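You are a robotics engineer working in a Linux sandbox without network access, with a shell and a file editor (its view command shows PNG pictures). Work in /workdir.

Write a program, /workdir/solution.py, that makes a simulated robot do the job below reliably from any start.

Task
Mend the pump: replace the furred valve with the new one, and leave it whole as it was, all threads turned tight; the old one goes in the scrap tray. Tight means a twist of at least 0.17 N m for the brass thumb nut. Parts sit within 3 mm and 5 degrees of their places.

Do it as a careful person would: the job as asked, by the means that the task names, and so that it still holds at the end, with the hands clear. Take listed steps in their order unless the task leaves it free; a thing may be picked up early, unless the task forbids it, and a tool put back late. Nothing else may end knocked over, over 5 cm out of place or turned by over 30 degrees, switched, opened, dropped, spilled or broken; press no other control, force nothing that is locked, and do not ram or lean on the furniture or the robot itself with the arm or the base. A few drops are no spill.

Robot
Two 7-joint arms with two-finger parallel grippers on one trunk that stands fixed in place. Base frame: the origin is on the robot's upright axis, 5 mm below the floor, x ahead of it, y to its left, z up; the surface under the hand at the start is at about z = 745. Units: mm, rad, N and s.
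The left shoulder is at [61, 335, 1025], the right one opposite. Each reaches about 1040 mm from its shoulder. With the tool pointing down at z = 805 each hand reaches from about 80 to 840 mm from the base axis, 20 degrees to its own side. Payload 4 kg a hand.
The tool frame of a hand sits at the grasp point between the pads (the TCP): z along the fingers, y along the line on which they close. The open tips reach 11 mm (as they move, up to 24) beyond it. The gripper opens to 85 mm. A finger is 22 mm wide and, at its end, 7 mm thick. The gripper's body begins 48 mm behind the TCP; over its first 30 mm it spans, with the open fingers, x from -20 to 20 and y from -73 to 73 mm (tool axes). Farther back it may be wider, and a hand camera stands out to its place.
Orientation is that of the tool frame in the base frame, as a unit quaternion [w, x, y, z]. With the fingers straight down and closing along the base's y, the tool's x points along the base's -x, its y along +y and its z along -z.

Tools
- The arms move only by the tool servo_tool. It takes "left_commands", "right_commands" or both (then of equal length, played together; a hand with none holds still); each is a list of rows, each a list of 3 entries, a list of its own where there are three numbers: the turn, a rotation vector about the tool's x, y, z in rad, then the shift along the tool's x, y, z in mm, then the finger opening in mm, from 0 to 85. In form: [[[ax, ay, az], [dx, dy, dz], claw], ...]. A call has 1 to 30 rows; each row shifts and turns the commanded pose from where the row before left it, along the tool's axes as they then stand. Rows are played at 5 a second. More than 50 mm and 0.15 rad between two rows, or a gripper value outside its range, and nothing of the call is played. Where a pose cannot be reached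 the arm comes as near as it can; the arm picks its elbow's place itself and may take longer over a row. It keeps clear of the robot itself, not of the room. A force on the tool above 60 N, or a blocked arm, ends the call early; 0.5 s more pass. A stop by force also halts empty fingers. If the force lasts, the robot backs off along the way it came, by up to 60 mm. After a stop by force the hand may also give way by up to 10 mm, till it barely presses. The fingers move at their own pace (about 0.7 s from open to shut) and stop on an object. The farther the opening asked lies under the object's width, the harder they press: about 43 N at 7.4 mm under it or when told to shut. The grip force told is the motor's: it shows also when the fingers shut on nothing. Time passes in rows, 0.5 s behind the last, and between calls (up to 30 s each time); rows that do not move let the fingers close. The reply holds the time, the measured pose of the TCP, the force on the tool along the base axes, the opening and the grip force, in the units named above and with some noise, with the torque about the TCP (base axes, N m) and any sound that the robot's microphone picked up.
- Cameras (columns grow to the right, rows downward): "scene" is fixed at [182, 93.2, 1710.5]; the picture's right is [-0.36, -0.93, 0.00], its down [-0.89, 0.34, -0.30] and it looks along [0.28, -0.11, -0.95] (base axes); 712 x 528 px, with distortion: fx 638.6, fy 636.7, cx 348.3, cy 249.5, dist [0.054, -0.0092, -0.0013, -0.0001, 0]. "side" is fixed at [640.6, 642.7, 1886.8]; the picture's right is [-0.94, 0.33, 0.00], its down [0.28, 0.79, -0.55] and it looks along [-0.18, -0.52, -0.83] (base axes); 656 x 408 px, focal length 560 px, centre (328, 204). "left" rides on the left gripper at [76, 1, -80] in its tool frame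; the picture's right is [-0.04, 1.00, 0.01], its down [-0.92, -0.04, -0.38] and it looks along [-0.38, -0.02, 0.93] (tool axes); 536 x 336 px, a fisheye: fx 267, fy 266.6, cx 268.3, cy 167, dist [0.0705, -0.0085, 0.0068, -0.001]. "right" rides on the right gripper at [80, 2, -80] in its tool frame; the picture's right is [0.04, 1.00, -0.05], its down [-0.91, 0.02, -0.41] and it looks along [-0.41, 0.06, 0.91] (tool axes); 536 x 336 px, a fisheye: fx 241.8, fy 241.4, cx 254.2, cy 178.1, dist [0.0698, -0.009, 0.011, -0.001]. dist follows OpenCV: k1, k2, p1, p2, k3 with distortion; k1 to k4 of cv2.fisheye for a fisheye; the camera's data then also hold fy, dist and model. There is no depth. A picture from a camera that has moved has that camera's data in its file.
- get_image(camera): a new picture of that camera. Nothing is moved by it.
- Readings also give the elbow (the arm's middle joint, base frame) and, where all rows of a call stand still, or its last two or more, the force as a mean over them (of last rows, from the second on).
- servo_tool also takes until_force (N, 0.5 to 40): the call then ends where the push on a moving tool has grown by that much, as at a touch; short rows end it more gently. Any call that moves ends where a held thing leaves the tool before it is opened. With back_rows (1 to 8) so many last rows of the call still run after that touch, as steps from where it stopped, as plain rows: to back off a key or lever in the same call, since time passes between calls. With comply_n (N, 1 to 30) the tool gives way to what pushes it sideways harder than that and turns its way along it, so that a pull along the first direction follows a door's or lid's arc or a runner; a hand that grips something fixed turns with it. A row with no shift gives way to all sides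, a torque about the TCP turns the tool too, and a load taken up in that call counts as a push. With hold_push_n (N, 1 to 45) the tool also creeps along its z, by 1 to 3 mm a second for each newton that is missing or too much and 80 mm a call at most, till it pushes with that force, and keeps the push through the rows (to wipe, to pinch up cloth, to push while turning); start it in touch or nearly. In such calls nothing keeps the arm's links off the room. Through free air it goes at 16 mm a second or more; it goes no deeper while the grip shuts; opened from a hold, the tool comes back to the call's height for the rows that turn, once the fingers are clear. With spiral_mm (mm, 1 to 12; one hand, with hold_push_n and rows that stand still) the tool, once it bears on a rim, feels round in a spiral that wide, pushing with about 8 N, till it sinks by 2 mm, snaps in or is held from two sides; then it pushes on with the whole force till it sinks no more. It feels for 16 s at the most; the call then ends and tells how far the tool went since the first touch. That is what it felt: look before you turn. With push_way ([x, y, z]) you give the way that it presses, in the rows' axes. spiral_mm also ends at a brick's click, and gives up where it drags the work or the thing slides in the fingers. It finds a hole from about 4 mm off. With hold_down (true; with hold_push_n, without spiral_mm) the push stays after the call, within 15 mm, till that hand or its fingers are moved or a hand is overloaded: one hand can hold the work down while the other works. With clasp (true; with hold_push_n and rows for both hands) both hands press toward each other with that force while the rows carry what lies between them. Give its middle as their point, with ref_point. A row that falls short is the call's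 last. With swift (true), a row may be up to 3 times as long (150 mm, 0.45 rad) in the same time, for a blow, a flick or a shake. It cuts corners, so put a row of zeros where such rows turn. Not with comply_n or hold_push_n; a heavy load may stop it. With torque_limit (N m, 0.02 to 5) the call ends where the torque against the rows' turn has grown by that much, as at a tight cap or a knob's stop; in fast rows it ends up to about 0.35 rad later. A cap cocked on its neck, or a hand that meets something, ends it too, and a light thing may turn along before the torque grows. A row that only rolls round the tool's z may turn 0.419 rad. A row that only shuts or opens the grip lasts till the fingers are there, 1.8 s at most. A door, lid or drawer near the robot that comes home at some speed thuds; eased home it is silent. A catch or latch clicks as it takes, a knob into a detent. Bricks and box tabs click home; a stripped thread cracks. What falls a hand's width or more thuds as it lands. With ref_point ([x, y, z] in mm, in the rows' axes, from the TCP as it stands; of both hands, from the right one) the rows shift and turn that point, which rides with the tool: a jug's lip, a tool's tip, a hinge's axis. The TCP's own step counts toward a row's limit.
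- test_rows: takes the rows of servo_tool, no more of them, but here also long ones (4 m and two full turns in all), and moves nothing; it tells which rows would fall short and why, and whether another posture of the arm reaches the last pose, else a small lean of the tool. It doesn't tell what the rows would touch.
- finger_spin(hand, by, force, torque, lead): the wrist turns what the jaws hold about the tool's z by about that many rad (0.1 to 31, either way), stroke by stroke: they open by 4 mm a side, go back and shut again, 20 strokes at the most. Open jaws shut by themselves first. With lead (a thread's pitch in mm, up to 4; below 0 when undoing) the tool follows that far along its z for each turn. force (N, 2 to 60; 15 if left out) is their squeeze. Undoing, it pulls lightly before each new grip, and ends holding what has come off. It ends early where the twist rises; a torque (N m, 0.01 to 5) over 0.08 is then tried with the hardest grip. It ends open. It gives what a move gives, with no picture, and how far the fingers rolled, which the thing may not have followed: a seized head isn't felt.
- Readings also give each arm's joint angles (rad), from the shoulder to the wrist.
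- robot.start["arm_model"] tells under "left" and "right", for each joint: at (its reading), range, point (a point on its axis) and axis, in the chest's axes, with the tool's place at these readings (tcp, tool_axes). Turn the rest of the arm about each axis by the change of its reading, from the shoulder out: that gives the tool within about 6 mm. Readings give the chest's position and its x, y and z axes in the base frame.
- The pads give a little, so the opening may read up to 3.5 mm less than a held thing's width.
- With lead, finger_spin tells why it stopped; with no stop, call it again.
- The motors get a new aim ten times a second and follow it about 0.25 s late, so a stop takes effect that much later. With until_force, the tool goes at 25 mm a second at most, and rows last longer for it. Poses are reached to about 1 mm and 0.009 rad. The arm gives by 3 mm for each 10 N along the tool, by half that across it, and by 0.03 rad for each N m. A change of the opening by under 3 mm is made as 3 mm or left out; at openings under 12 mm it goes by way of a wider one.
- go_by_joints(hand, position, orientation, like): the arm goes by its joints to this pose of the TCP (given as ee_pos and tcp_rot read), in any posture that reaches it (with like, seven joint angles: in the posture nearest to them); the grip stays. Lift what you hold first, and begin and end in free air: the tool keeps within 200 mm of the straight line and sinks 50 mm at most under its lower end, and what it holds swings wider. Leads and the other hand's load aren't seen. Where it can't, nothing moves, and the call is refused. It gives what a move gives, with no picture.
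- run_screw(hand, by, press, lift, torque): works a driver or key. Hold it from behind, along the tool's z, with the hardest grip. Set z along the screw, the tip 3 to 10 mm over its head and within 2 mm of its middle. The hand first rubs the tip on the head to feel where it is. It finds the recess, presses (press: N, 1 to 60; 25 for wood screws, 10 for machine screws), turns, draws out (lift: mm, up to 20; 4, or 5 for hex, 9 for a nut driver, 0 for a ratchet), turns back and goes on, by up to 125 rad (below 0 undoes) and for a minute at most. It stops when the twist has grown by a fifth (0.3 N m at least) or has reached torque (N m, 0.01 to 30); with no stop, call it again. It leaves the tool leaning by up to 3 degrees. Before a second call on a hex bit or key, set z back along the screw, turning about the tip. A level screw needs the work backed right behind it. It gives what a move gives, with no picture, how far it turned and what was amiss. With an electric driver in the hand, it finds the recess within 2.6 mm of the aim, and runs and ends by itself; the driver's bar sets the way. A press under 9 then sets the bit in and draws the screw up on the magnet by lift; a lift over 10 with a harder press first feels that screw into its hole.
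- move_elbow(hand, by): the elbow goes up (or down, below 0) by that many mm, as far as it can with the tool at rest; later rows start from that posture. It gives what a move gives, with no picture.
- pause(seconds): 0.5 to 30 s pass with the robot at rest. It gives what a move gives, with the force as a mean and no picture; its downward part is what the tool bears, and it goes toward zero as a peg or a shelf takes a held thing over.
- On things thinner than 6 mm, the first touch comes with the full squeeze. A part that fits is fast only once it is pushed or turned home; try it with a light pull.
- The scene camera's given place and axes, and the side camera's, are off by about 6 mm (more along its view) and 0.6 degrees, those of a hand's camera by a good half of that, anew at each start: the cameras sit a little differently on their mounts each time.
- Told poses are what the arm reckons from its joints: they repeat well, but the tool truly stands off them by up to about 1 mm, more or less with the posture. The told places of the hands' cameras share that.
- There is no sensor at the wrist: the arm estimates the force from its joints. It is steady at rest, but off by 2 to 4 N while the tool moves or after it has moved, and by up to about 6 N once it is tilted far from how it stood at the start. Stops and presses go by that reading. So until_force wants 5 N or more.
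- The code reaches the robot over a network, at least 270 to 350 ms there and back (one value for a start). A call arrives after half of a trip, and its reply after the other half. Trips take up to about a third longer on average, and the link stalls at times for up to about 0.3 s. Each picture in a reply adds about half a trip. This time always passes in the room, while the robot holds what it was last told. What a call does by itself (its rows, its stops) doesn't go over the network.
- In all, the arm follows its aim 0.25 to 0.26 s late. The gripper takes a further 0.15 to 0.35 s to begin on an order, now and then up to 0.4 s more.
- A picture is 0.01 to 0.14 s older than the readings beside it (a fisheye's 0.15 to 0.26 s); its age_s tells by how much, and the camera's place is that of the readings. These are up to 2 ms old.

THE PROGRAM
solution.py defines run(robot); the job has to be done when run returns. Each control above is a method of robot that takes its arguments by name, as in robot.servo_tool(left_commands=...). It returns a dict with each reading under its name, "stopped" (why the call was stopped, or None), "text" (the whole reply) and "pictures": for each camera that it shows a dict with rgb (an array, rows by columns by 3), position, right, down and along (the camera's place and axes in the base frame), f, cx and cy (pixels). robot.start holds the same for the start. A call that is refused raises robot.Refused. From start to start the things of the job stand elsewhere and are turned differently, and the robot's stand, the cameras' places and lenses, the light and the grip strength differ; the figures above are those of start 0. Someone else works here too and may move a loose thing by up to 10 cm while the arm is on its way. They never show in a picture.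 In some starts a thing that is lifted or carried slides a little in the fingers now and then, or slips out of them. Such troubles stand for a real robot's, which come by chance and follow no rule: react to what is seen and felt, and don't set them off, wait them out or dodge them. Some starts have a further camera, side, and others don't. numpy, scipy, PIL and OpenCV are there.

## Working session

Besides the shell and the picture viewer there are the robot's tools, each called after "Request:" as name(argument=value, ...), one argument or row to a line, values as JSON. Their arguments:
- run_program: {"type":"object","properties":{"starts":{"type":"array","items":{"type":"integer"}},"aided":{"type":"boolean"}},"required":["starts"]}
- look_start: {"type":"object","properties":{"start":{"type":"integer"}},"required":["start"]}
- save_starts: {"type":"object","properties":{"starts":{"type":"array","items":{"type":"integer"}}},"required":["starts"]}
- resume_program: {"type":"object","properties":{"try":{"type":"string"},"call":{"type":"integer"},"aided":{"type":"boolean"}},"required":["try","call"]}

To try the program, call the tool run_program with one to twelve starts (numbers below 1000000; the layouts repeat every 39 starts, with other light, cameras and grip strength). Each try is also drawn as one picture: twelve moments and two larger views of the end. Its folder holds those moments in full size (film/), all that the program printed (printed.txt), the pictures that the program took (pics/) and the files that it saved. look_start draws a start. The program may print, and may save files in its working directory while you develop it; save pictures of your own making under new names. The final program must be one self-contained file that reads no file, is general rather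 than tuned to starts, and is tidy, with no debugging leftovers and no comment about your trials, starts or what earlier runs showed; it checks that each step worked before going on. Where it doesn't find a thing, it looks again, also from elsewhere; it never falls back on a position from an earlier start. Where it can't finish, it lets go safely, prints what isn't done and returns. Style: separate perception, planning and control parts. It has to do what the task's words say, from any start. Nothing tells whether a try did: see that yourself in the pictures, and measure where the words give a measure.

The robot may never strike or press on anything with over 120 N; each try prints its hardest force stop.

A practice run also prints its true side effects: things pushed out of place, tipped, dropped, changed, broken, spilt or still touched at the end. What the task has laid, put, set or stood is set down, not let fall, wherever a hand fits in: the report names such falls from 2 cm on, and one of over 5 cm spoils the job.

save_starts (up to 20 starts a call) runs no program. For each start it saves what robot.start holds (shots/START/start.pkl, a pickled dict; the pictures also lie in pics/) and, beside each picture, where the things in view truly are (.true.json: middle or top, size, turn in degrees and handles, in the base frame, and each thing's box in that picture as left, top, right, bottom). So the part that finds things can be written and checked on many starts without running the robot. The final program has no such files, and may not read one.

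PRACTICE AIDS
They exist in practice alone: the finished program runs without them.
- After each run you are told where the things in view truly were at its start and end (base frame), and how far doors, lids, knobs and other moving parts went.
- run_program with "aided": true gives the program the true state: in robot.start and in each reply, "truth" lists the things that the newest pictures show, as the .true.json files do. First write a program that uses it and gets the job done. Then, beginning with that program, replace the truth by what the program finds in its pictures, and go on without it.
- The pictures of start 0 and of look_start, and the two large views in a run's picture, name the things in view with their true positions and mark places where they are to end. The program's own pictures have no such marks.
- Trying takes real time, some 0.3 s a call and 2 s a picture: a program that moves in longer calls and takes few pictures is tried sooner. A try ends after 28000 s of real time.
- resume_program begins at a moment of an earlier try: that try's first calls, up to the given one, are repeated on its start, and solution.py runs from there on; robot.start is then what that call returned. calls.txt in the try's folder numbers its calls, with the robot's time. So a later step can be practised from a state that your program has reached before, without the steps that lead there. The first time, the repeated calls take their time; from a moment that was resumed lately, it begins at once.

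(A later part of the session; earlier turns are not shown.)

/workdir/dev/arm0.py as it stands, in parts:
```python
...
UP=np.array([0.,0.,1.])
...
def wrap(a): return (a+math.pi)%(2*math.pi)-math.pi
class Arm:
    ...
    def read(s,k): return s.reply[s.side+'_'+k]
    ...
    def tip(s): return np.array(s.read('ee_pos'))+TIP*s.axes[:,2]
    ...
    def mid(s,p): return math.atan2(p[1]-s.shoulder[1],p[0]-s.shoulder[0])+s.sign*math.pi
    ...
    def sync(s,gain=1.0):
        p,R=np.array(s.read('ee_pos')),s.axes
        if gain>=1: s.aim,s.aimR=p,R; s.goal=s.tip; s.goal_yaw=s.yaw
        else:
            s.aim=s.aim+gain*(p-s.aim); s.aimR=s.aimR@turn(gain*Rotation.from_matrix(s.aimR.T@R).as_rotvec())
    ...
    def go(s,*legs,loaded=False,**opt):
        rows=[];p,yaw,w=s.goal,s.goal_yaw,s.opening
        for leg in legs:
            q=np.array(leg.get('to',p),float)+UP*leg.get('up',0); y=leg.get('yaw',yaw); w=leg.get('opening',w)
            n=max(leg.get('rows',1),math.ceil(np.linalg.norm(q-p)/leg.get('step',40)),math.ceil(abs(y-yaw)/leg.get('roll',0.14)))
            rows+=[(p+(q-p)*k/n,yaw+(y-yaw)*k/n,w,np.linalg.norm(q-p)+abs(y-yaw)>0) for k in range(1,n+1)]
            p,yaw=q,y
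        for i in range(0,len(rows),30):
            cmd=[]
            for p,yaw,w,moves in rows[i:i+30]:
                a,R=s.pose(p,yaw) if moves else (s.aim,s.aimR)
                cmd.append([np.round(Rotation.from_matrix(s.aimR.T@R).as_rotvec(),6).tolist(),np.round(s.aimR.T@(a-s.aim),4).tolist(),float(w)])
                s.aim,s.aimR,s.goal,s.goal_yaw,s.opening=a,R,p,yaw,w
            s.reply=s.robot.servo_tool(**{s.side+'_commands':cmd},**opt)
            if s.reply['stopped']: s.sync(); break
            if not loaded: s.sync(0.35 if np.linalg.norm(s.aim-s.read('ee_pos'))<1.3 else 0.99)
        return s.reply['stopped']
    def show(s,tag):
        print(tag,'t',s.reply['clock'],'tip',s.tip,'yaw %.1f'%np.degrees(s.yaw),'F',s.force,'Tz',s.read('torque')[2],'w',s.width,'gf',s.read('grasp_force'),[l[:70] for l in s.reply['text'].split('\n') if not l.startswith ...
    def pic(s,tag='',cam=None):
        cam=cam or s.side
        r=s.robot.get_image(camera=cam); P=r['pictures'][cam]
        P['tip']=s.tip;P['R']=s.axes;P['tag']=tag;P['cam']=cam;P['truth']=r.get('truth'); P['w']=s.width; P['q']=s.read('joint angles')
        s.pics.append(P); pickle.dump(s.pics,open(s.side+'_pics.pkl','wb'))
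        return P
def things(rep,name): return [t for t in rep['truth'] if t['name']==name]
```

View /workdir/dev/a.png

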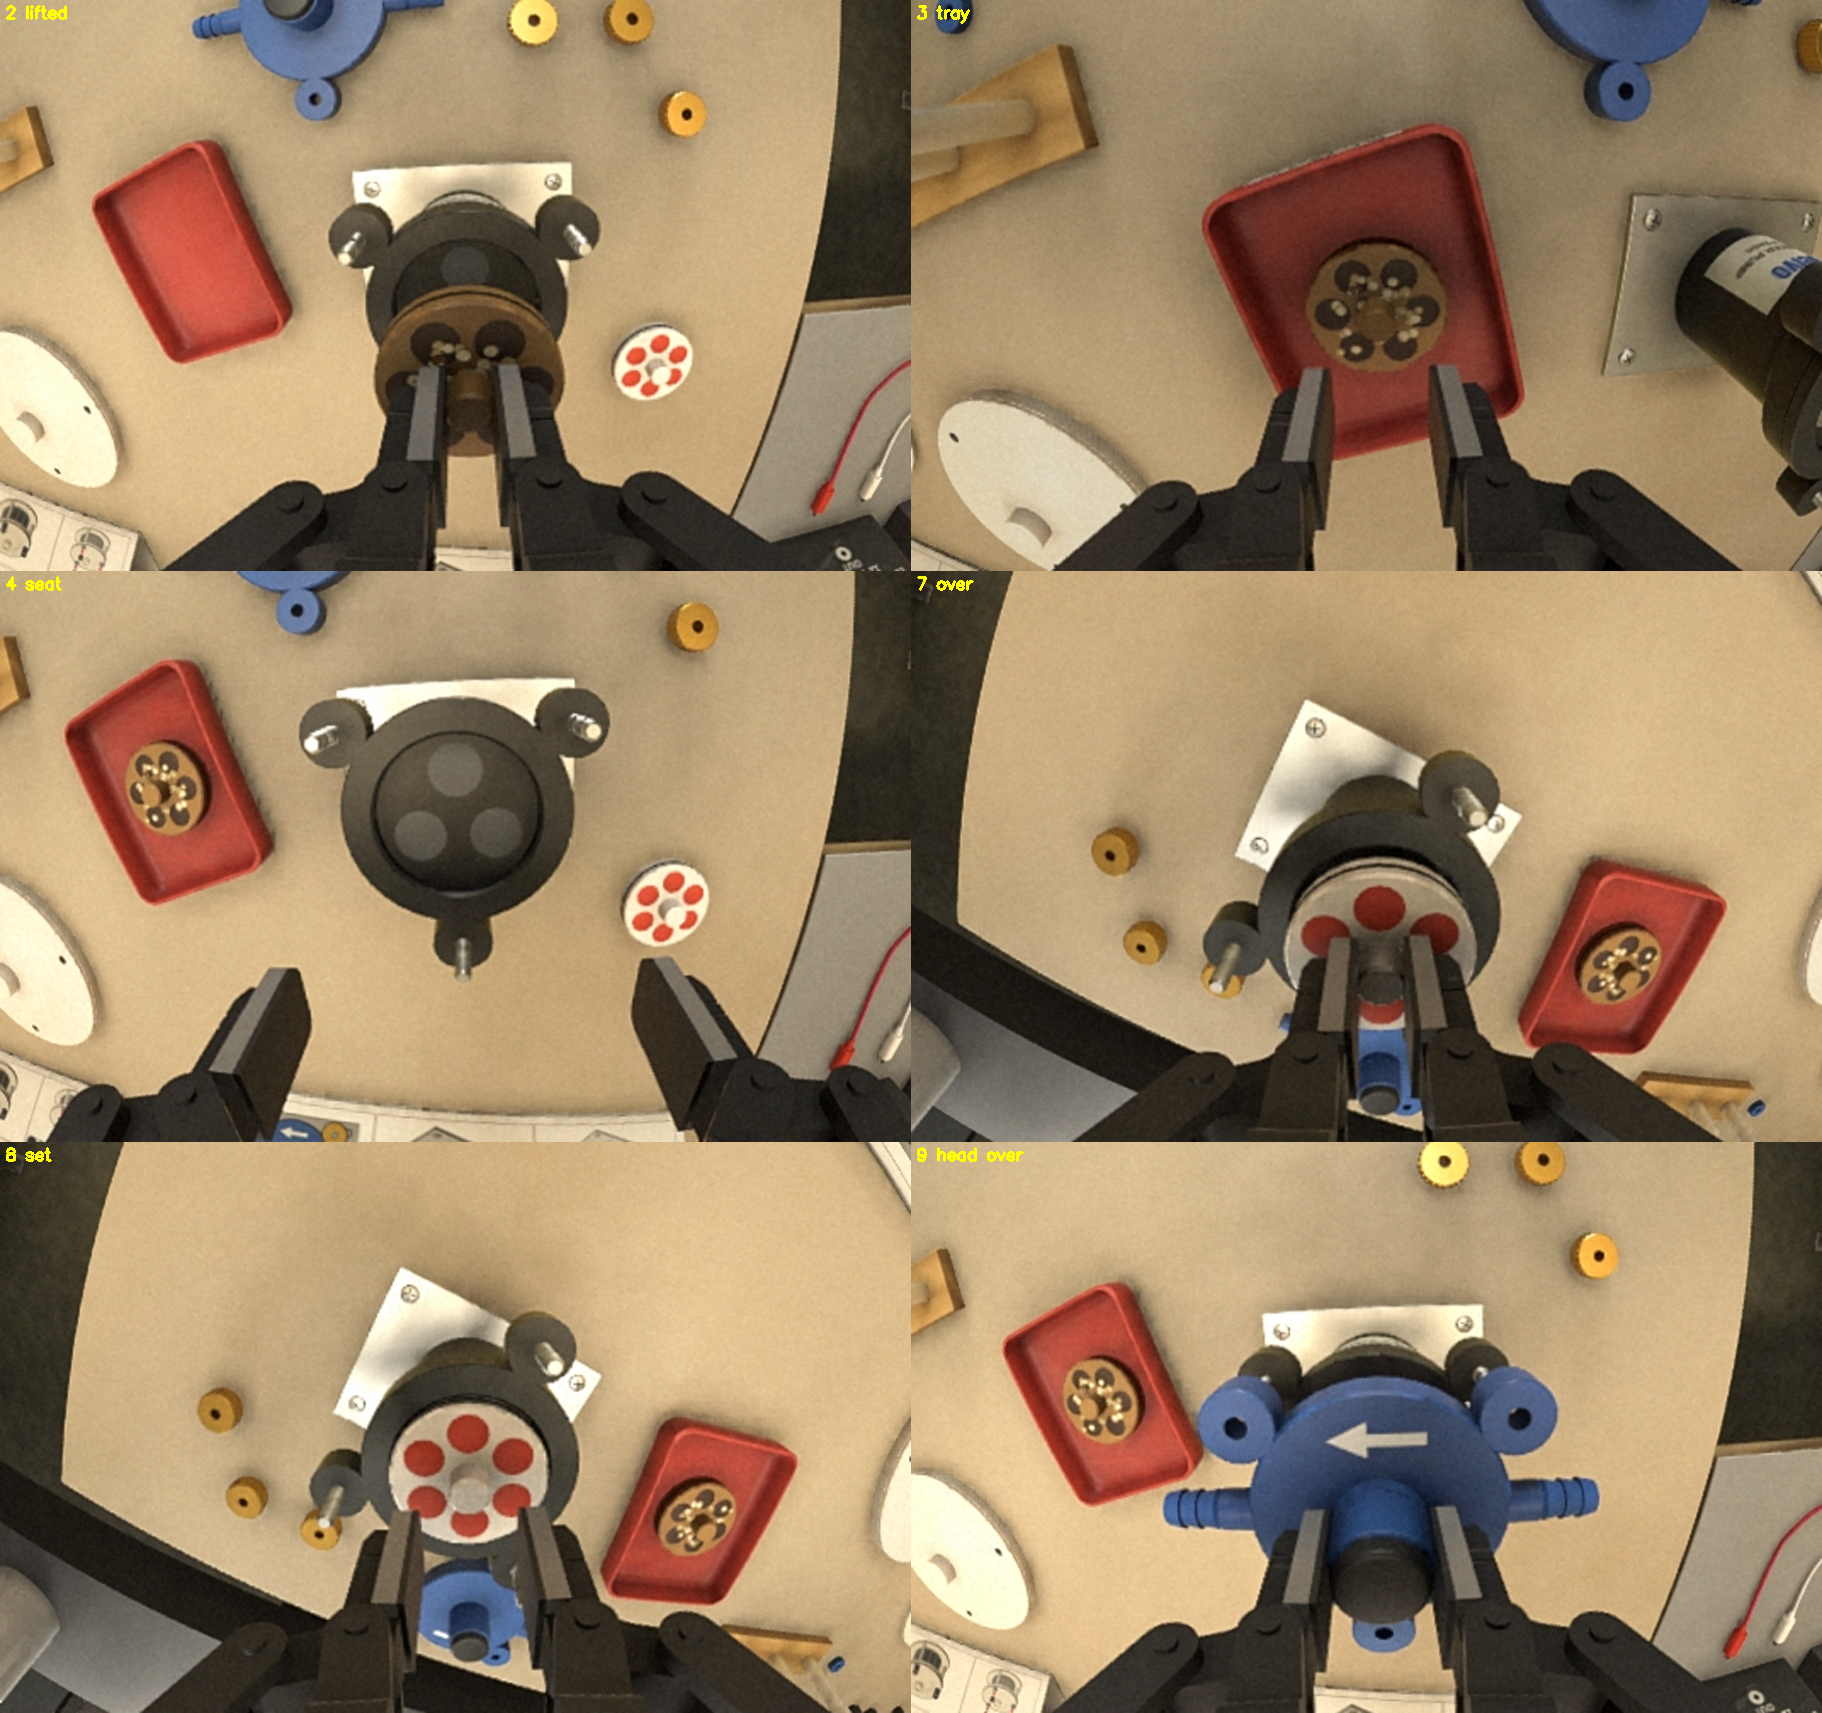

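```bash
cd /workdir; cat > dev/e8.py <<'E'
def T(P,n): print('   ',[(t['centre'],t['yaw'],t['tilt']) for t in things(P,n) if t['centre'][2]>800])
def run(robot):
    t0=time.time()
    L=Arm(robot,'left'); R=Arm(robot,'right'); H=2.8
    for c,spot,offs in (([493,13.9],[379.8,139.4],([0,0],[1,0],[0,-1.5],[-2,0],[0,3],[4,0],[0,0])),([416.8,56.1],[330.3,110.1],([1.5,1],))):
        c=np.array(c); mid=L.mid(c)
        L.go(dict(to=[*L.goal[:2],900]),dict(to=[*spot,900],yaw=np.radians(230),opening=40),dict(to=[*spot,765]),dict(to=[*spot,747.5],step=8),dict(opening=0),loaded=True); L.show('grip')
        L.go(dict(to=[*spot,900]),dict(to=[*c,900],yaw=mid+H),dict(to=[*c,868])); L.pic('over')
        for d in offs:
            L.go(dict(to=[*L.goal[:2],866],step=5),dict(to=[*(c+d),866])); L.show('up'); L.go(dict(to=[*(c+d),850],step=1.5),until_force=5); L.show(str(d))
        P=L.pic('on'); T(P,'brass thumb nut')
        p=np.array([*(c+d),L.tip[2]])
        for i in range(11):
            p=p-UP*(2*H/6.283)
            st=L.go(dict(opening=0),dict(up=-1.5 if i==0 else 0),dict(to=p-UP*(1.5 if i==0 else 0),yaw=mid-H,roll=0.3),loaded=True,torque_limit=0.25); L.show('turn')
            if i==0:
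                L.go(dict(to=p+UP*3),dict(rows=1),loaded=True); L.show('pull'); p[:2]=c
                if L.tip[2]>p[2]+2: return
            if st: 
                p[2]=L.tip[2]
                P=L.pic('on'); T(P,'brass thumb nut')
                L.go(dict(opening=32),dict(to=p),dict(yaw=mid+0.5,roll=0.4))
                L.go(dict(opening=0),dict(yaw=mid-0.5,roll=0.06),torque_limit=0.3,loaded=True); L.show('final')
                break
            L.go(dict(to=p),dict(opening=32),dict(yaw=mid+H,roll=0.4))
            if i<2: P=L.pic('on'); T(P,'brass thumb nut')
        L.go(dict(opening=34),dict(up=20)); P=L.pic('on'); T(P,'brass thumb nut')
    print(time.time()-t0)
E
cat dev/arm0.py dev/e8.py > solution.py
```

```text
(no output)
```

Request:
resume_program(
  try="010_start0",
  call=154,
  aided=true,
)

```text
start 0: the program ran to its end; ended at 569 s after 21 calls; force stops 0; side effects: pump nut0 is still touched; picture: runs/011_start0/film.png
truly, at the start (base frame, mm): valve middle [534.0, 131.0, 757.0], turned 55.0 degrees; pump head middle [454.0, 16.0, 859.0], turned -93.0 degrees; brass thumb nut middle [493.0, 14.0, 858.0], turned -93.0 degrees; brass thumb nut middle [417.0, 56.0, 858.0], turned -93.0 degrees; brass thumb nut middle [413.0, -20.0, 858.0], turned -93.0 degrees; pump scrap top [435.0, -149.0, 749.0], turned -77.0 degrees; spacer tube middle [341.0, -281.0, 793.0], turned -83.0 degrees; scrap tray middle [435.0, -149.0, 757.0], turned -77.0 degrees; spacer tube middle [347.0, -330.0, 793.0], turned -83.0 degrees; spacer tube middle [353.0, -379.0, 793.0], turned -83.0 degrees; spacer holder middle [347.0, -330.0, 758.0], turned -83.0 degrees; sealing washer middle [284.0, -320.0, 749.0], turned -80.0 degrees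; vent dome middle [561.0, -373.0, 764.0], turned -111.0 degrees
truly, at the end (base frame, mm): valve middle [445.0, 16.0, 843.0], turned 26.0 degrees; pump head middle [454.0, 16.0, 859.0], turned -93.0 degrees; brass thumb nut middle [493.0, 14.0, 867.0], turned 28.0 degrees; brass thumb nut middle [330.0, 110.0, 752.0], turned -83.0 degrees; brass thumb nut middle [331.0, 60.0, 752.0], turned -90.0 degrees; furred valve middle [436.0, -148.0, 760.0], turned -93.0 degrees; pump scrap top [435.0, -149.0, 749.0], turned -77.0 degrees; scrap tray middle [435.0, -149.0, 757.0], turned -77.0 degrees; leaflet middle [801.0, -28.0, 869.0], turned -101.0 degrees; spacer tube middle [353.0, -379.0, 793.0], turned -83.0 degrees; spacer tube middle [347.0, -330.0, 793.0], turned -83.0 degrees; spacer tube middle [341.0, -281.0, 793.0], turned -83.0 degrees; sealing washer middle [350.0, -454.0, 749.0], turned -68.0 degrees; spacer holder middle [347.0, -330.0, 758.0], turned -83.0 degrees; sealing washer middle [271.0, -434.0, 749.0], turned -59.0 degrees; sealing washer middle [284.0, -320.0, 749.0], turned -80.0 degrees
grip t 532.0 tip [379.92 140.46 747.5 ] yaw 229.8 F [ 1.2  0.6 -1.3] Tz 0.1 w 24.0 gf 42.2 
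up t 537.7 tip [492.89  14.06 865.7 ] yaw 304.5 F [ 0.5  0.1 -0.3] Tz 0.07 w 24.0 gf 43.0 
[0, 0] t 540.1 tip [492.69  14.16 859.7 ] yaw 304.5 F [ 0.8 -0.1  0.2] Tz 0.03 w 23.6 gf 42.9 ['stopped in row 8 (left hand): the force on the tool changed by as much']
up t 541.7 tip [494.35  13.32 866.  ] yaw 304.5 F [ 0.4  0.  -1. ] Tz -0.09 w 23.6 gf 42.8 
[1, 0] t 543.5 tip [491.92  15.39 860.5 ] yaw 304.5 F [ 0.   3.2 -1.8] Tz 0.04 w 23.2 gf 42.8 ['stopped in row 5 (left hand): the force on the tool changed by as much']
up t 544.9 tip [495.13  10.09 866.8 ] yaw 304.6 F [ 1.   0.7 -1.1] Tz -0.03 w 23.2 gf 42.2 
[0, -1.5] t 546.9 tip [492.29  14.7  860.8 ] yaw 304.1 F [-1.   3.2  0.3] Tz -0.03 w 23.2 gf 43.1 ['stopped in row 6 (left hand): the force on the tool changed by as much']
up t 548.3 tip [491.73  12.03 866.3 ] yaw 304.1 F [ 1.4  0.2 -2.3] Tz -0.01 w 23.2 gf 42.7 
[-2, 0] t 550.4 tip [492.49  14.5  861.2 ] yaw 304.1 F [ 1.9  1.6 -0.5] Tz 0.14 w 23.2 gf 43.0 ['stopped in row 6 (left hand): the force on the tool changed by as much']
up t 551.6 tip [491.09  15.9  866.  ] yaw 303.9 F [ 0.7 -0.5 -2.4] Tz 0.03 w 23.2 gf 42.7 
[0, 3] t 553.9 tip [493.63  17.43 861.5 ] yaw 304.1 F [ 0.2  0.  -1.6] Tz 0.18 w 23.2 gf 42.8 ['stopped in row 7 (left hand): the force on the tool changed by as much']
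up t 555.1 tip [496.75  13.79 865.9 ] yaw 304.5 F [ 0.3 -0.1 -1.3] Tz -0.11 w 23.2 gf 42.6 
[4, 0] t 557.2 tip [496.8   13.31 861.4 ] yaw 304.5 F [0.1 0.6 0. ] Tz -0.01 w 23.2 gf 43.5 ['stopped in row 6 (left hand): the force on the tool changed by as much']
up t 558.5 tip [493.05  15.02 865.9 ] yaw 303.9 F [ 0.1 -0.6 -1.7] Tz 0.06 w 23.2 gf 43.0 
[0, 0] t 560.5 tip [493.56  13.52 861.7 ] yaw 304.5 F [ 0.  -0.1 -0.4] Tz 0.0 w 23.2 gf 43.1 ['stopped in row 6 (left hand): the force on the tool changed by as much']
    [([493.0, 14.0, 865.0], -10.0, 6)]
turn t 567.7 tip [493.23  13.9  861.9 ] yaw -17.1 F [-1.1  0.3  3.5] Tz 0.03 w 23.2 gf 43.0 
pull t 569.0 tip [492.56  13.29 864.2 ] yaw -16.9 F [ 0.2  0.4 -1.3] Tz -0.11 w 23.2 gf 42.7
```

```bash
cd /workdir; D=$(ls -d runs/* | tail -1); echo $D; cat $D/printed.txt | cut -c1-125 | head -32
```

```text
runs/011_start0
grip t 532.0 tip [379.92 140.46 747.5 ] yaw 229.8 F [ 1.2  0.6 -1.3] Tz 0.1 w 24.0 gf 42.2 
up t 537.7 tip [492.89  14.06 865.7 ] yaw 304.5 F [ 0.5  0.1 -0.3] Tz 0.07 w 24.0 gf 43.0 
[0, 0] t 540.1 tip [492.69  14.16 859.7 ] yaw 304.5 F [ 0.8 -0.1  0.2] Tz 0.03 w 23.6 gf 42.9 ['stopped in row 8 (left hand):
up t 541.7 tip [494.35  13.32 866.  ] yaw 304.5 F [ 0.4  0.  -1. ] Tz -0.09 w 23.6 gf 42.8 
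[1, 0] t 543.5 tip [491.92  15.39 860.5 ] yaw 304.5 F [ 0.   3.2 -1.8] Tz 0.04 w 23.2 gf 42.8 ['stopped in row 5 (left hand):
up t 544.9 tip [495.13  10.09 866.8 ] yaw 304.6 F [ 1.   0.7 -1.1] Tz -0.03 w 23.2 gf 42.2 
[0, -1.5] t 546.9 tip [492.29  14.7  860.8 ] yaw 304.1 F [-1.   3.2  0.3] Tz -0.03 w 23.2 gf 43.1 ['stopped in row 6 (left ha
up t 548.3 tip [491.73  12.03 866.3 ] yaw 304.1 F [ 1.4  0.2 -2.3] Tz -0.01 w 23.2 gf 42.7 
[-2, 0] t 550.4 tip [492.49  14.5  861.2 ] yaw 304.1 F [ 1.9  1.6 -0.5] Tz 0.14 w 23.2 gf 43.0 ['stopped in row 6 (left hand)
up t 551.6 tip [491.09  15.9  866.  ] yaw 303.9 F [ 0.7 -0.5 -2.4] Tz 0.03 w 23.2 gf 42.7 
[0, 3] t 553.9 tip [493.63  17.43 861.5 ] yaw 304.1 F [ 0.2  0.  -1.6] Tz 0.18 w 23.2 gf 42.8 ['stopped in row 7 (left hand):
up t 555.1 tip [496.75  13.79 865.9 ] yaw 304.5 F [ 0.3 -0.1 -1.3] Tz -0.11 w 23.2 gf 42.6 
[4, 0] t 557.2 tip [496.8   13.31 861.4 ] yaw 304.5 F [0.1 0.6 0. ] Tz -0.01 w 23.2 gf 43.5 ['stopped in row 6 (left hand): t
up t 558.5 tip [493.05  15.02 865.9 ] yaw 303.9 F [ 0.1 -0.6 -1.7] Tz 0.06 w 23.2 gf 43.0 
[0, 0] t 560.5 tip [493.56  13.52 861.7 ] yaw 304.5 F [ 0.  -0.1 -0.4] Tz 0.0 w 23.2 gf 43.1 ['stopped in row 6 (left hand): 
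    [([493.0, 14.0, 865.0], -10.0, 6)]
turn t 567.7 tip [493.23  13.9  861.9 ] yaw -17.1 F [-1.1  0.3  3.5] Tz 0.03 w 23.2 gf 43.0 
pull t 569.0 tip [492.56  13.29 864.2 ] yaw -16.9 F [ 0.2  0.4 -1.3] Tz -0.11 w 23.2 gf 42.7 
```

```bash
cd /workdir; python3 - <<'E'
s=open('dev/arm0.py').read()
s=s.replace("""            if s.reply['stopped']: s.sync(); break
""","""            if s.reply['stopped']:
                if 'until_force' in opt:
                    s.aim[2]=s.read('ee_pos')[2]; s.goal=np.array([*s.goal[:2],s.tip[2]])
                else: s.sync()
                break
""")
open('dev/arm0.py','w').write(s)
E
cat > dev/e8.py <<'E'
def T(P,n): print('   ',[(t['centre'],t['yaw'],t['tilt']) for t in things(P,n) if t['centre'][2]>800])
def run(robot):
    t0=time.time()
    L=Arm(robot,'left'); R=Arm(robot,'right'); H=2.8
    for c,spot,d,n in (([493,13.9],[379.8,139.4],[0,0],11),([416.8,56.1],[330.3,110.1],[1.3,0.9],2),([412.8,-19.9],[330.6,60.3],[-0.8,1.4],2)):
        c=np.array(c); mid=L.mid(c)
        L.go(dict(to=[*L.goal[:2],900]),dict(to=[*spot,900],yaw=np.radians(230),opening=40),dict(to=[*spot,765]),dict(to=[*spot,746.8],step=8),dict(opening=0),loaded=True); L.show('grip')
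        L.go(dict(to=[*spot,900]),dict(to=[*c,900],yaw=mid+H),dict(to=[*(c+d),868])); T(L.pic('over'),'brass thumb nut')
        L.go(dict(to=[*(c+d),850],step=1.5),until_force=5); L.show(str(d))
        P=L.pic('on'); T(P,'brass thumb nut')
        p=np.array([*(c+d),L.tip[2]])
        for i in range(n):
            p=p-UP*(2*H/6.283)
            st=L.go(dict(opening=0),dict(up=-1.0 if i==0 else 0),dict(to=p-UP*(1.0 if i==0 else 0),yaw=mid-H,roll=0.3),loaded=True,torque_limit=0.25); L.show('turn')
            if i==0:
                P=L.pic('on'); T(P,'brass thumb nut')
                L.go(dict(to=p+UP*3),dict(rows=1),loaded=True); L.show('pull'); p[:2]=c
                if L.tip[2]>p[2]+2: return
            if st: 
                p[2]=L.tip[2]
                P=L.pic('on'); T(P,'brass thumb nut')
                L.go(dict(opening=32),dict(to=p),dict(yaw=mid+0.5,roll=0.4))
                L.go(dict(opening=0),dict(yaw=mid-0.5,roll=0.06),torque_limit=0.3,loaded=True); L.show('final')
                if L.reply['stopped']: break
            L.go(dict(to=p),dict(opening=32),dict(yaw=mid+H,roll=0.4))
            if i<2: P=L.pic('on'); T(P,'brass thumb nut')
        L.go(dict(opening=34),dict(up=20)); P=L.pic('on'); T(P,'brass thumb nut')
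    print(time.time()-t0)
E
cat dev/arm0.py dev/e8.py > solution.py
```

```text
(no output)
```

Request:
resume_program(
  try="010_start0",
  call=154,
  aided=true,
)

```text
start 0: the program ran to its end; ended at 742 s after 60 calls; force stops 0; side effects: none; picture: runs/012_start0/film.png
truly, at the start (base frame, mm): valve middle [534.0, 131.0, 757.0], turned 55.0 degrees; pump head middle [454.0, 16.0, 859.0], turned -93.0 degrees; brass thumb nut middle [493.0, 14.0, 858.0], turned -93.0 degrees; brass thumb nut middle [417.0, 56.0, 858.0], turned -93.0 degrees; brass thumb nut middle [413.0, -20.0, 858.0], turned -93.0 degrees; pump scrap top [435.0, -149.0, 749.0], turned -77.0 degrees; spacer tube middle [341.0, -281.0, 793.0], turned -83.0 degrees; scrap tray middle [435.0, -149.0, 757.0], turned -77.0 degrees; spacer tube middle [347.0, -330.0, 793.0], turned -83.0 degrees; spacer tube middle [353.0, -379.0, 793.0], turned -83.0 degrees; spacer holder middle [347.0, -330.0, 758.0], turned -83.0 degrees; sealing washer middle [284.0, -320.0, 749.0], turned -80.0 degrees; vent dome middle [561.0, -373.0, 764.0], turned -111.0 degrees
truly, at the end (base frame, mm): pump head middle [454.0, 16.0, 859.0], turned -93.0 degrees; brass thumb nut middle [493.0, 14.0, 858.0], turned 24.0 degrees; brass thumb nut middle [417.0, 56.0, 863.0], turned 66.0 degrees; brass thumb nut middle [413.0, -20.0, 863.0], turned 60.0 degrees; furred valve middle [436.0, -148.0, 760.0], turned -93.0 degrees; pump scrap top [435.0, -149.0, 749.0], turned -77.0 degrees; scrap tray middle [435.0, -149.0, 757.0], turned -77.0 degrees; spacer tube middle [341.0, -281.0, 793.0], turned -83.0 degrees; spacer tube middle [353.0, -379.0, 793.0], turned -83.0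 degrees; spacer tube middle [347.0, -330.0, 793.0], turned -83.0 degrees; spacer holder middle [347.0, -330.0, 758.0], turned -83.0 degrees; sealing washer middle [350.0, -454.0, 749.0], turned -68.0 degrees; sealing washer middle [284.0, -320.0, 749.0], turned -80.0 degrees; sealing washer middle [271.0, -434.0, 749.0], turned -59.0 degrees; thumb nut middle [254.0, -518.0, 753.0], turned -44.0 degrees; leaflet middle [801.0, -28.0, 869.0], turned -101.0 degrees
f 42.7 ['stopped in row 18 (left hand): the torque grew by the amount asked; th']
    [([493.0, 14.0, 858.0], 25.0, 0)]
final t 655.0 tip [492.94  13.94 852.4 ] yaw 155.5 F [ 0.  -1.1 -0.1] Tz 0.05 w 23.6 gf 42.8 ['stopped in row 7 (left hand): the torque grew by the amount asked; the']
    [([493.0, 14.0, 858.0], 24.0, 0)]
grip t 662.5 tip [329.23 109.63 746.5 ] yaw 230.2 F [-0.2 -0.9 -0.1] Tz 0.05 w 23.2 gf 42.3 
    [([493.0, 14.0, 858.0], 24.0, 0), ([418.0, 57.0, 874.0], -11.0, 1)]
[1.3, 0.9] t 669.2 tip [417.03  55.48 858.4 ] yaw 303.0 F [-1.  -2.8 -1.6] Tz 0.16 w 23.2 gf 42.8 ['stopped in row 8 (left hand): the force on the tool changed by as much']
    [([493.0, 14.0, 858.0], 24.0, 0), ([417.0, 56.0, 864.0], -12.0, 0)]
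turn t 675.5 tip [416.89  55.45 857.8 ] yaw -18.2 F [-2.8 -1.9 -2.4] Tz -0.02 w 23.2 gf 42.5 
    [([493.0, 14.0, 858.0], 24.0, 0), ([417.0, 56.0, 863.0], 27.0, 0)]
pull t 677.2 tip [416.89  55.45 857.8 ] yaw -18.2 F [ -1.1  -4.4 -11.2] Tz -0.02 w 23.2 gf 42.7 
    [([493.0, 14.0, 858.0], 24.0, 0), ([417.0, 56.0, 863.0], 27.0, 0)]
turn t 690.2 tip [416.94  55.64 857.4 ] yaw -18.2 F [ 0.9 -1.2 -2.6] Tz 0.0 w 24.0 gf 43.1 
    [([493.0, 14.0, 858.0], 24.0, 0), ([417.0, 56.0, 863.0], 66.0, 0)]
    [([493.0, 14.0, 858.0], 24.0, 0), ([417.0, 56.0, 863.0], 66.0, 0)]
grip t 704.4 tip [329.93  60.13 746.7 ] yaw 229.9 F [-0.9 -0.4 -0.1] Tz 0.16 w 23.6 gf 42.4 
    [([493.0, 14.0, 858.0], 24.0, 0), ([417.0, 56.0, 863.0], 66.0, 0), ([412.0, -18.0, 874.0], -24.0, 0)]
[-0.8, 1.4] t 711.4 tip [412.67 -19.69 858.8 ] yaw 295.5 F [-0.9 -1.3 -1.2] Tz 0.1 w 23.6 gf 42.9 ['stopped in row 9 (left hand): the force on the tool changed by as much']
    [([493.0, 14.0, 858.0], 24.0, 0), ([417.0, 56.0, 863.0], 66.0, 0), ([413.0, -20.0, 864.0], -16.0, 0)]
turn t 717.8 tip [412.54 -20.06 858.  ] yaw -25.3 F [ 1.6 -2.7 -3.4] Tz 0.1 w 23.6 gf 42.6 
    [([493.0, 14.0, 858.0], 24.0, 0), ([417.0, 56.0, 863.0], 66.0, 0), ([413.0, -20.0, 863.0], 22.0, 0)]
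pull t 719.5 tip [412.59 -20.05 858.  ] yaw -25.2 F [  2.9  -4.6 -10.7] Tz 0.15 w 23.6 gf 43.2 
    [([493.0, 14.0, 858.0], 24.0, 0), ([417.0, 56.0, 863.0], 66.0, 0), ([413.0, -20.0, 863.0], 22.0, 0)]
turn t 732.8 tip [412.94 -20.36 857.8 ] yaw -25.7 F [-0.2 -3.2 -0.6] Tz 0.1 w 24.0 gf 43.4 
    [([493.0, 14.0, 858.0], 24.0, 0), ([417.0, 56.0, 863.0], 66.0, 0), ([413.0, -20.0, 863.0], 60.0, 0)]
    [([493.0, 14.0, 858.0], 24.0, 0), ([417.0, 56.0, 863.0], 66.0, 0), ([413.0, -20.0, 863.0], 60.0, 0)]
190.89884090423584
```

```bash
cd /workdir; D=$(ls -d runs/* | tail -1); echo $D; cat $D/printed.txt | cut -c1-135 | head -26
```

```text
runs/012_start0
grip t 531.9 tip [380.47 140.18 746.5 ] yaw 229.8 F [ 1.   0.3 -1. ] Tz 0.03 w 24.0 gf 42.2 
    [([494.0, 13.0, 873.0], 0.0, 0)]
[0, 0] t 539.2 tip [492.66  14.22 858.6 ] yaw 304.5 F [ 0.7 -0.2  0. ] Tz -0.04 w 23.6 gf 43.0 ['stopped in row 10 (left hand): the for
    [([493.0, 14.0, 864.0], -8.0, 0)]
turn t 549.7 tip [492.8   14.03 857.7 ] yaw -16.4 F [-0.6 -0.8 -1. ] Tz 0.1 w 23.6 gf 43.0 
    [([493.0, 14.0, 863.0], 30.0, 0)]
pull t 551.5 tip [492.9   14.03 857.8 ] yaw -16.4 F [  0.7  -2.2 -11.1] Tz 0.09 w 23.6 gf 42.5 
    [([493.0, 14.0, 863.0], 30.0, 0)]
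turn t 566.8 tip [492.81  13.96 857.5 ] yaw -16.8 F [-2.1 -2.7 -0.6] Tz -0.08 w 24.0 gf 42.7 
    [([493.0, 14.0, 863.0], 68.0, 0)]
turn t 581.6 tip [493.01  13.86 856.7 ] yaw -16.9 F [-3.3 -0.6 -0.7] Tz -0.12 w 24.0 gf 42.3 
turn t 594.1 tip [492.91  13.86 856.1 ] yaw -16.7 F [-1.4  1.2  0.5] Tz 0.01 w 23.2 gf 42.9 
turn t 607.0 tip [492.97  13.9  855.2 ] yaw -16.7 F [-0.6 -0.4 -1. ] Tz 0.13 w 24.0 gf 42.3 
turn t 620.0 tip [493.26  13.95 854.9 ] yaw -17.1 F [-1.7 -2.   1.1] Tz 0.06 w 24.0 gf 43.5 
turn t 635.8 tip [492.69  14.09 853.  ] yaw -16.9 F [-1.9 -4.5 -1.5] Tz 0.14 w 23.6 gf 42.6 
turn t 647.5 tip [493.14  13.83 852.4 ] yaw 64.2 F [0.9 0.3 0.2] Tz -0.02 w 23.6 gf 42.7 ['stopped in row 18 (left hand): the torque gr
    [([493.0, 14.0, 858.0], 25.0, 0)]
final t 655.0 tip [492.94  13.94 852.4 ] yaw 155.5 F [ 0.  -1.1 -0.1] Tz 0.05 w 23.6 gf 42.8 ['stopped in row 7 (left hand): the torque
    [([493.0, 14.0, 858.0], 24.0, 0)]
grip t 662.5 tip [329.23 109.63 746.5 ] yaw 230.2 F [-0.2 -0.9 -0.1] Tz 0.05 w 23.2 gf 42.3 
    [([493.0, 14.0, 858.0], 24.0, 0), ([418.0, 57.0, 874.0], -11.0, 1)]
[1.3, 0.9] t 669.2 tip [417.03  55.48 858.4 ] yaw 303.0 F [-1.  -2.8 -1.6] Tz 0.16 w 23.2 gf 42.8 ['stopped in row 8 (left hand): the f
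    [([493.0, 14.0, 858.0], 24.0, 0), ([417.0, 56.0, 864.0], -12.0, 0)]
turn t 675.5 tip [416.89  55.45 857.8 ] yaw -18.2 F [-2.8 -1.9 -2.4] Tz -0.02 w 23.2 gf 42.5 
    [([493.0, 14.0, 858.0], 24.0, 0), ([417.0, 56.0, 863.0], 27.0, 0)]
pull t 677.2 tip [416.89  55.45 857.8 ] yaw -18.2 F [ -1.1  -4.4 -11.2] Tz -0.02 w 23.2 gf 42.7 
```

```bash
cd /workdir; cat > dev/e9.py <<'E'
def circ(N):
    A=np.c_[2*N[:,:2],np.ones(3)]; x=np.linalg.solve(A,(N[:,:2]**2).sum(1)); return x[:2]
def run(robot):
    t0=time.time()
    arms=[Arm(robot,'left'),Arm(robot,'right')]
    N=np.array([t['centre'] for t in things(robot.start,'brass thumb nut')]); ax=circ(N)
    top=things(robot.start,'pump head')[0]['foot_top_z'][1]
    V=things(robot.start,'valve')[0]; v=np.array(V['centre'][:2]); table=V['foot_top_z'][0]
    tray=np.array(things(robot.start,'pump scrap')[0]['top'][:2])
    def park(A):
        p=np.array([300,520*A.sign,1060])
        A.go(dict(to=[*A.goal[:2],max(A.goal[2],top+60)]),dict(to=p,yaw=A.mid(p)+np.clip(A.goal_yaw-A.mid(p),-2,2),step=48))
    for A in arms:
        q=A.read('joint angles')
        if q[1]<0:
            like=[wrap(q[0]+math.pi),-q[1],wrap(q[2]+math.pi),*q[3:]]
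            try:
                A.reply=robot.go_by_joints(hand=A.side,position=A.read('ee_pos'),orientation=A.read('tcp_rot'),like=like); A.sync(); A.show('joints'); print(q,A.read('joint angles'))
            except robot.Refused as e: print('refused',e)
    arms.sort(key=lambda A:-np.linalg.norm(A.shoulder[:2]-v))
    park(arms[1]); arms[1].show('park')
    for A in arms:
        mid=A.mid(ax); sg=np.sign(A.goal_yaw-mid)
        A.go(dict(to=[ax[0]-90,ax[1],table+330],yaw=mid+sg*2.6)); A.pic('over'); A.show('over')
        for k in (2.4,0.8,-0.8,-2.4):
            A.go(dict(to=[*ax,top+15],yaw=mid+sg*k)); A.pic('survey'); A.show('survey')
        A.go(dict(opening=0),dict(to=[*ax,top+6])); A.go(dict(up=-15,step=2),until_force=5); A.show('knob %d'%top); A.pic('knob')
        A.go(dict(up=25),dict(opening=30)); A.pic('w30')
        if A is arms[0]: park(A); A.pic(cam='scene')
    A.go(dict(to=[*tray,top+25],yaw=A.mid(tray)+np.clip(A.goal_yaw-A.mid(tray),-2.5,2.5))); A.pic('tray')
    for k in range(3):
        y=math.atan2(*(v-ax)[::-1])+math.pi; y=A.mid(v)+np.clip(wrap(y-A.mid(v)),-2.9,2.9)
        A.go(dict(to=[*A.goal[:2],top+25]),dict(to=[*v,top+25],yaw=y)); P=A.pic('valve high')
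        A.go(dict(to=[*v,table+45])); P=A.pic('valve'); A.show('valve')
        v2=np.array(things(P,'valve')[0]['centre'][:2])
        if np.linalg.norm(v2-v)<2: break
        print('MOVED',v,v2); v=v2
    A.go(dict(to=[*v,table+13.5],step=10),dict(opening=0),loaded=True); A.pic('grip')
    for legs in ([dict(to=[*v,top+25]),dict(to=[*ax,top+25])],[dict(to=[*v,top+25]),dict(to=[*v,table+25])]):
        A.go(*legs); A.show('carry'); P=A.pic('held'); print('   HELD',[(np.array(t['centre'])-A.tip,t['tilt']) for t in things(P,'valve')])
    A.go(dict(to=[*v,table+10],step=2),until_force=5); A.go(dict(opening=30),dict(up=40))
    print(time.time()-t0)
E
cat dev/arm0.py dev/e9.py > solution.py
```

```text
(no output)
```

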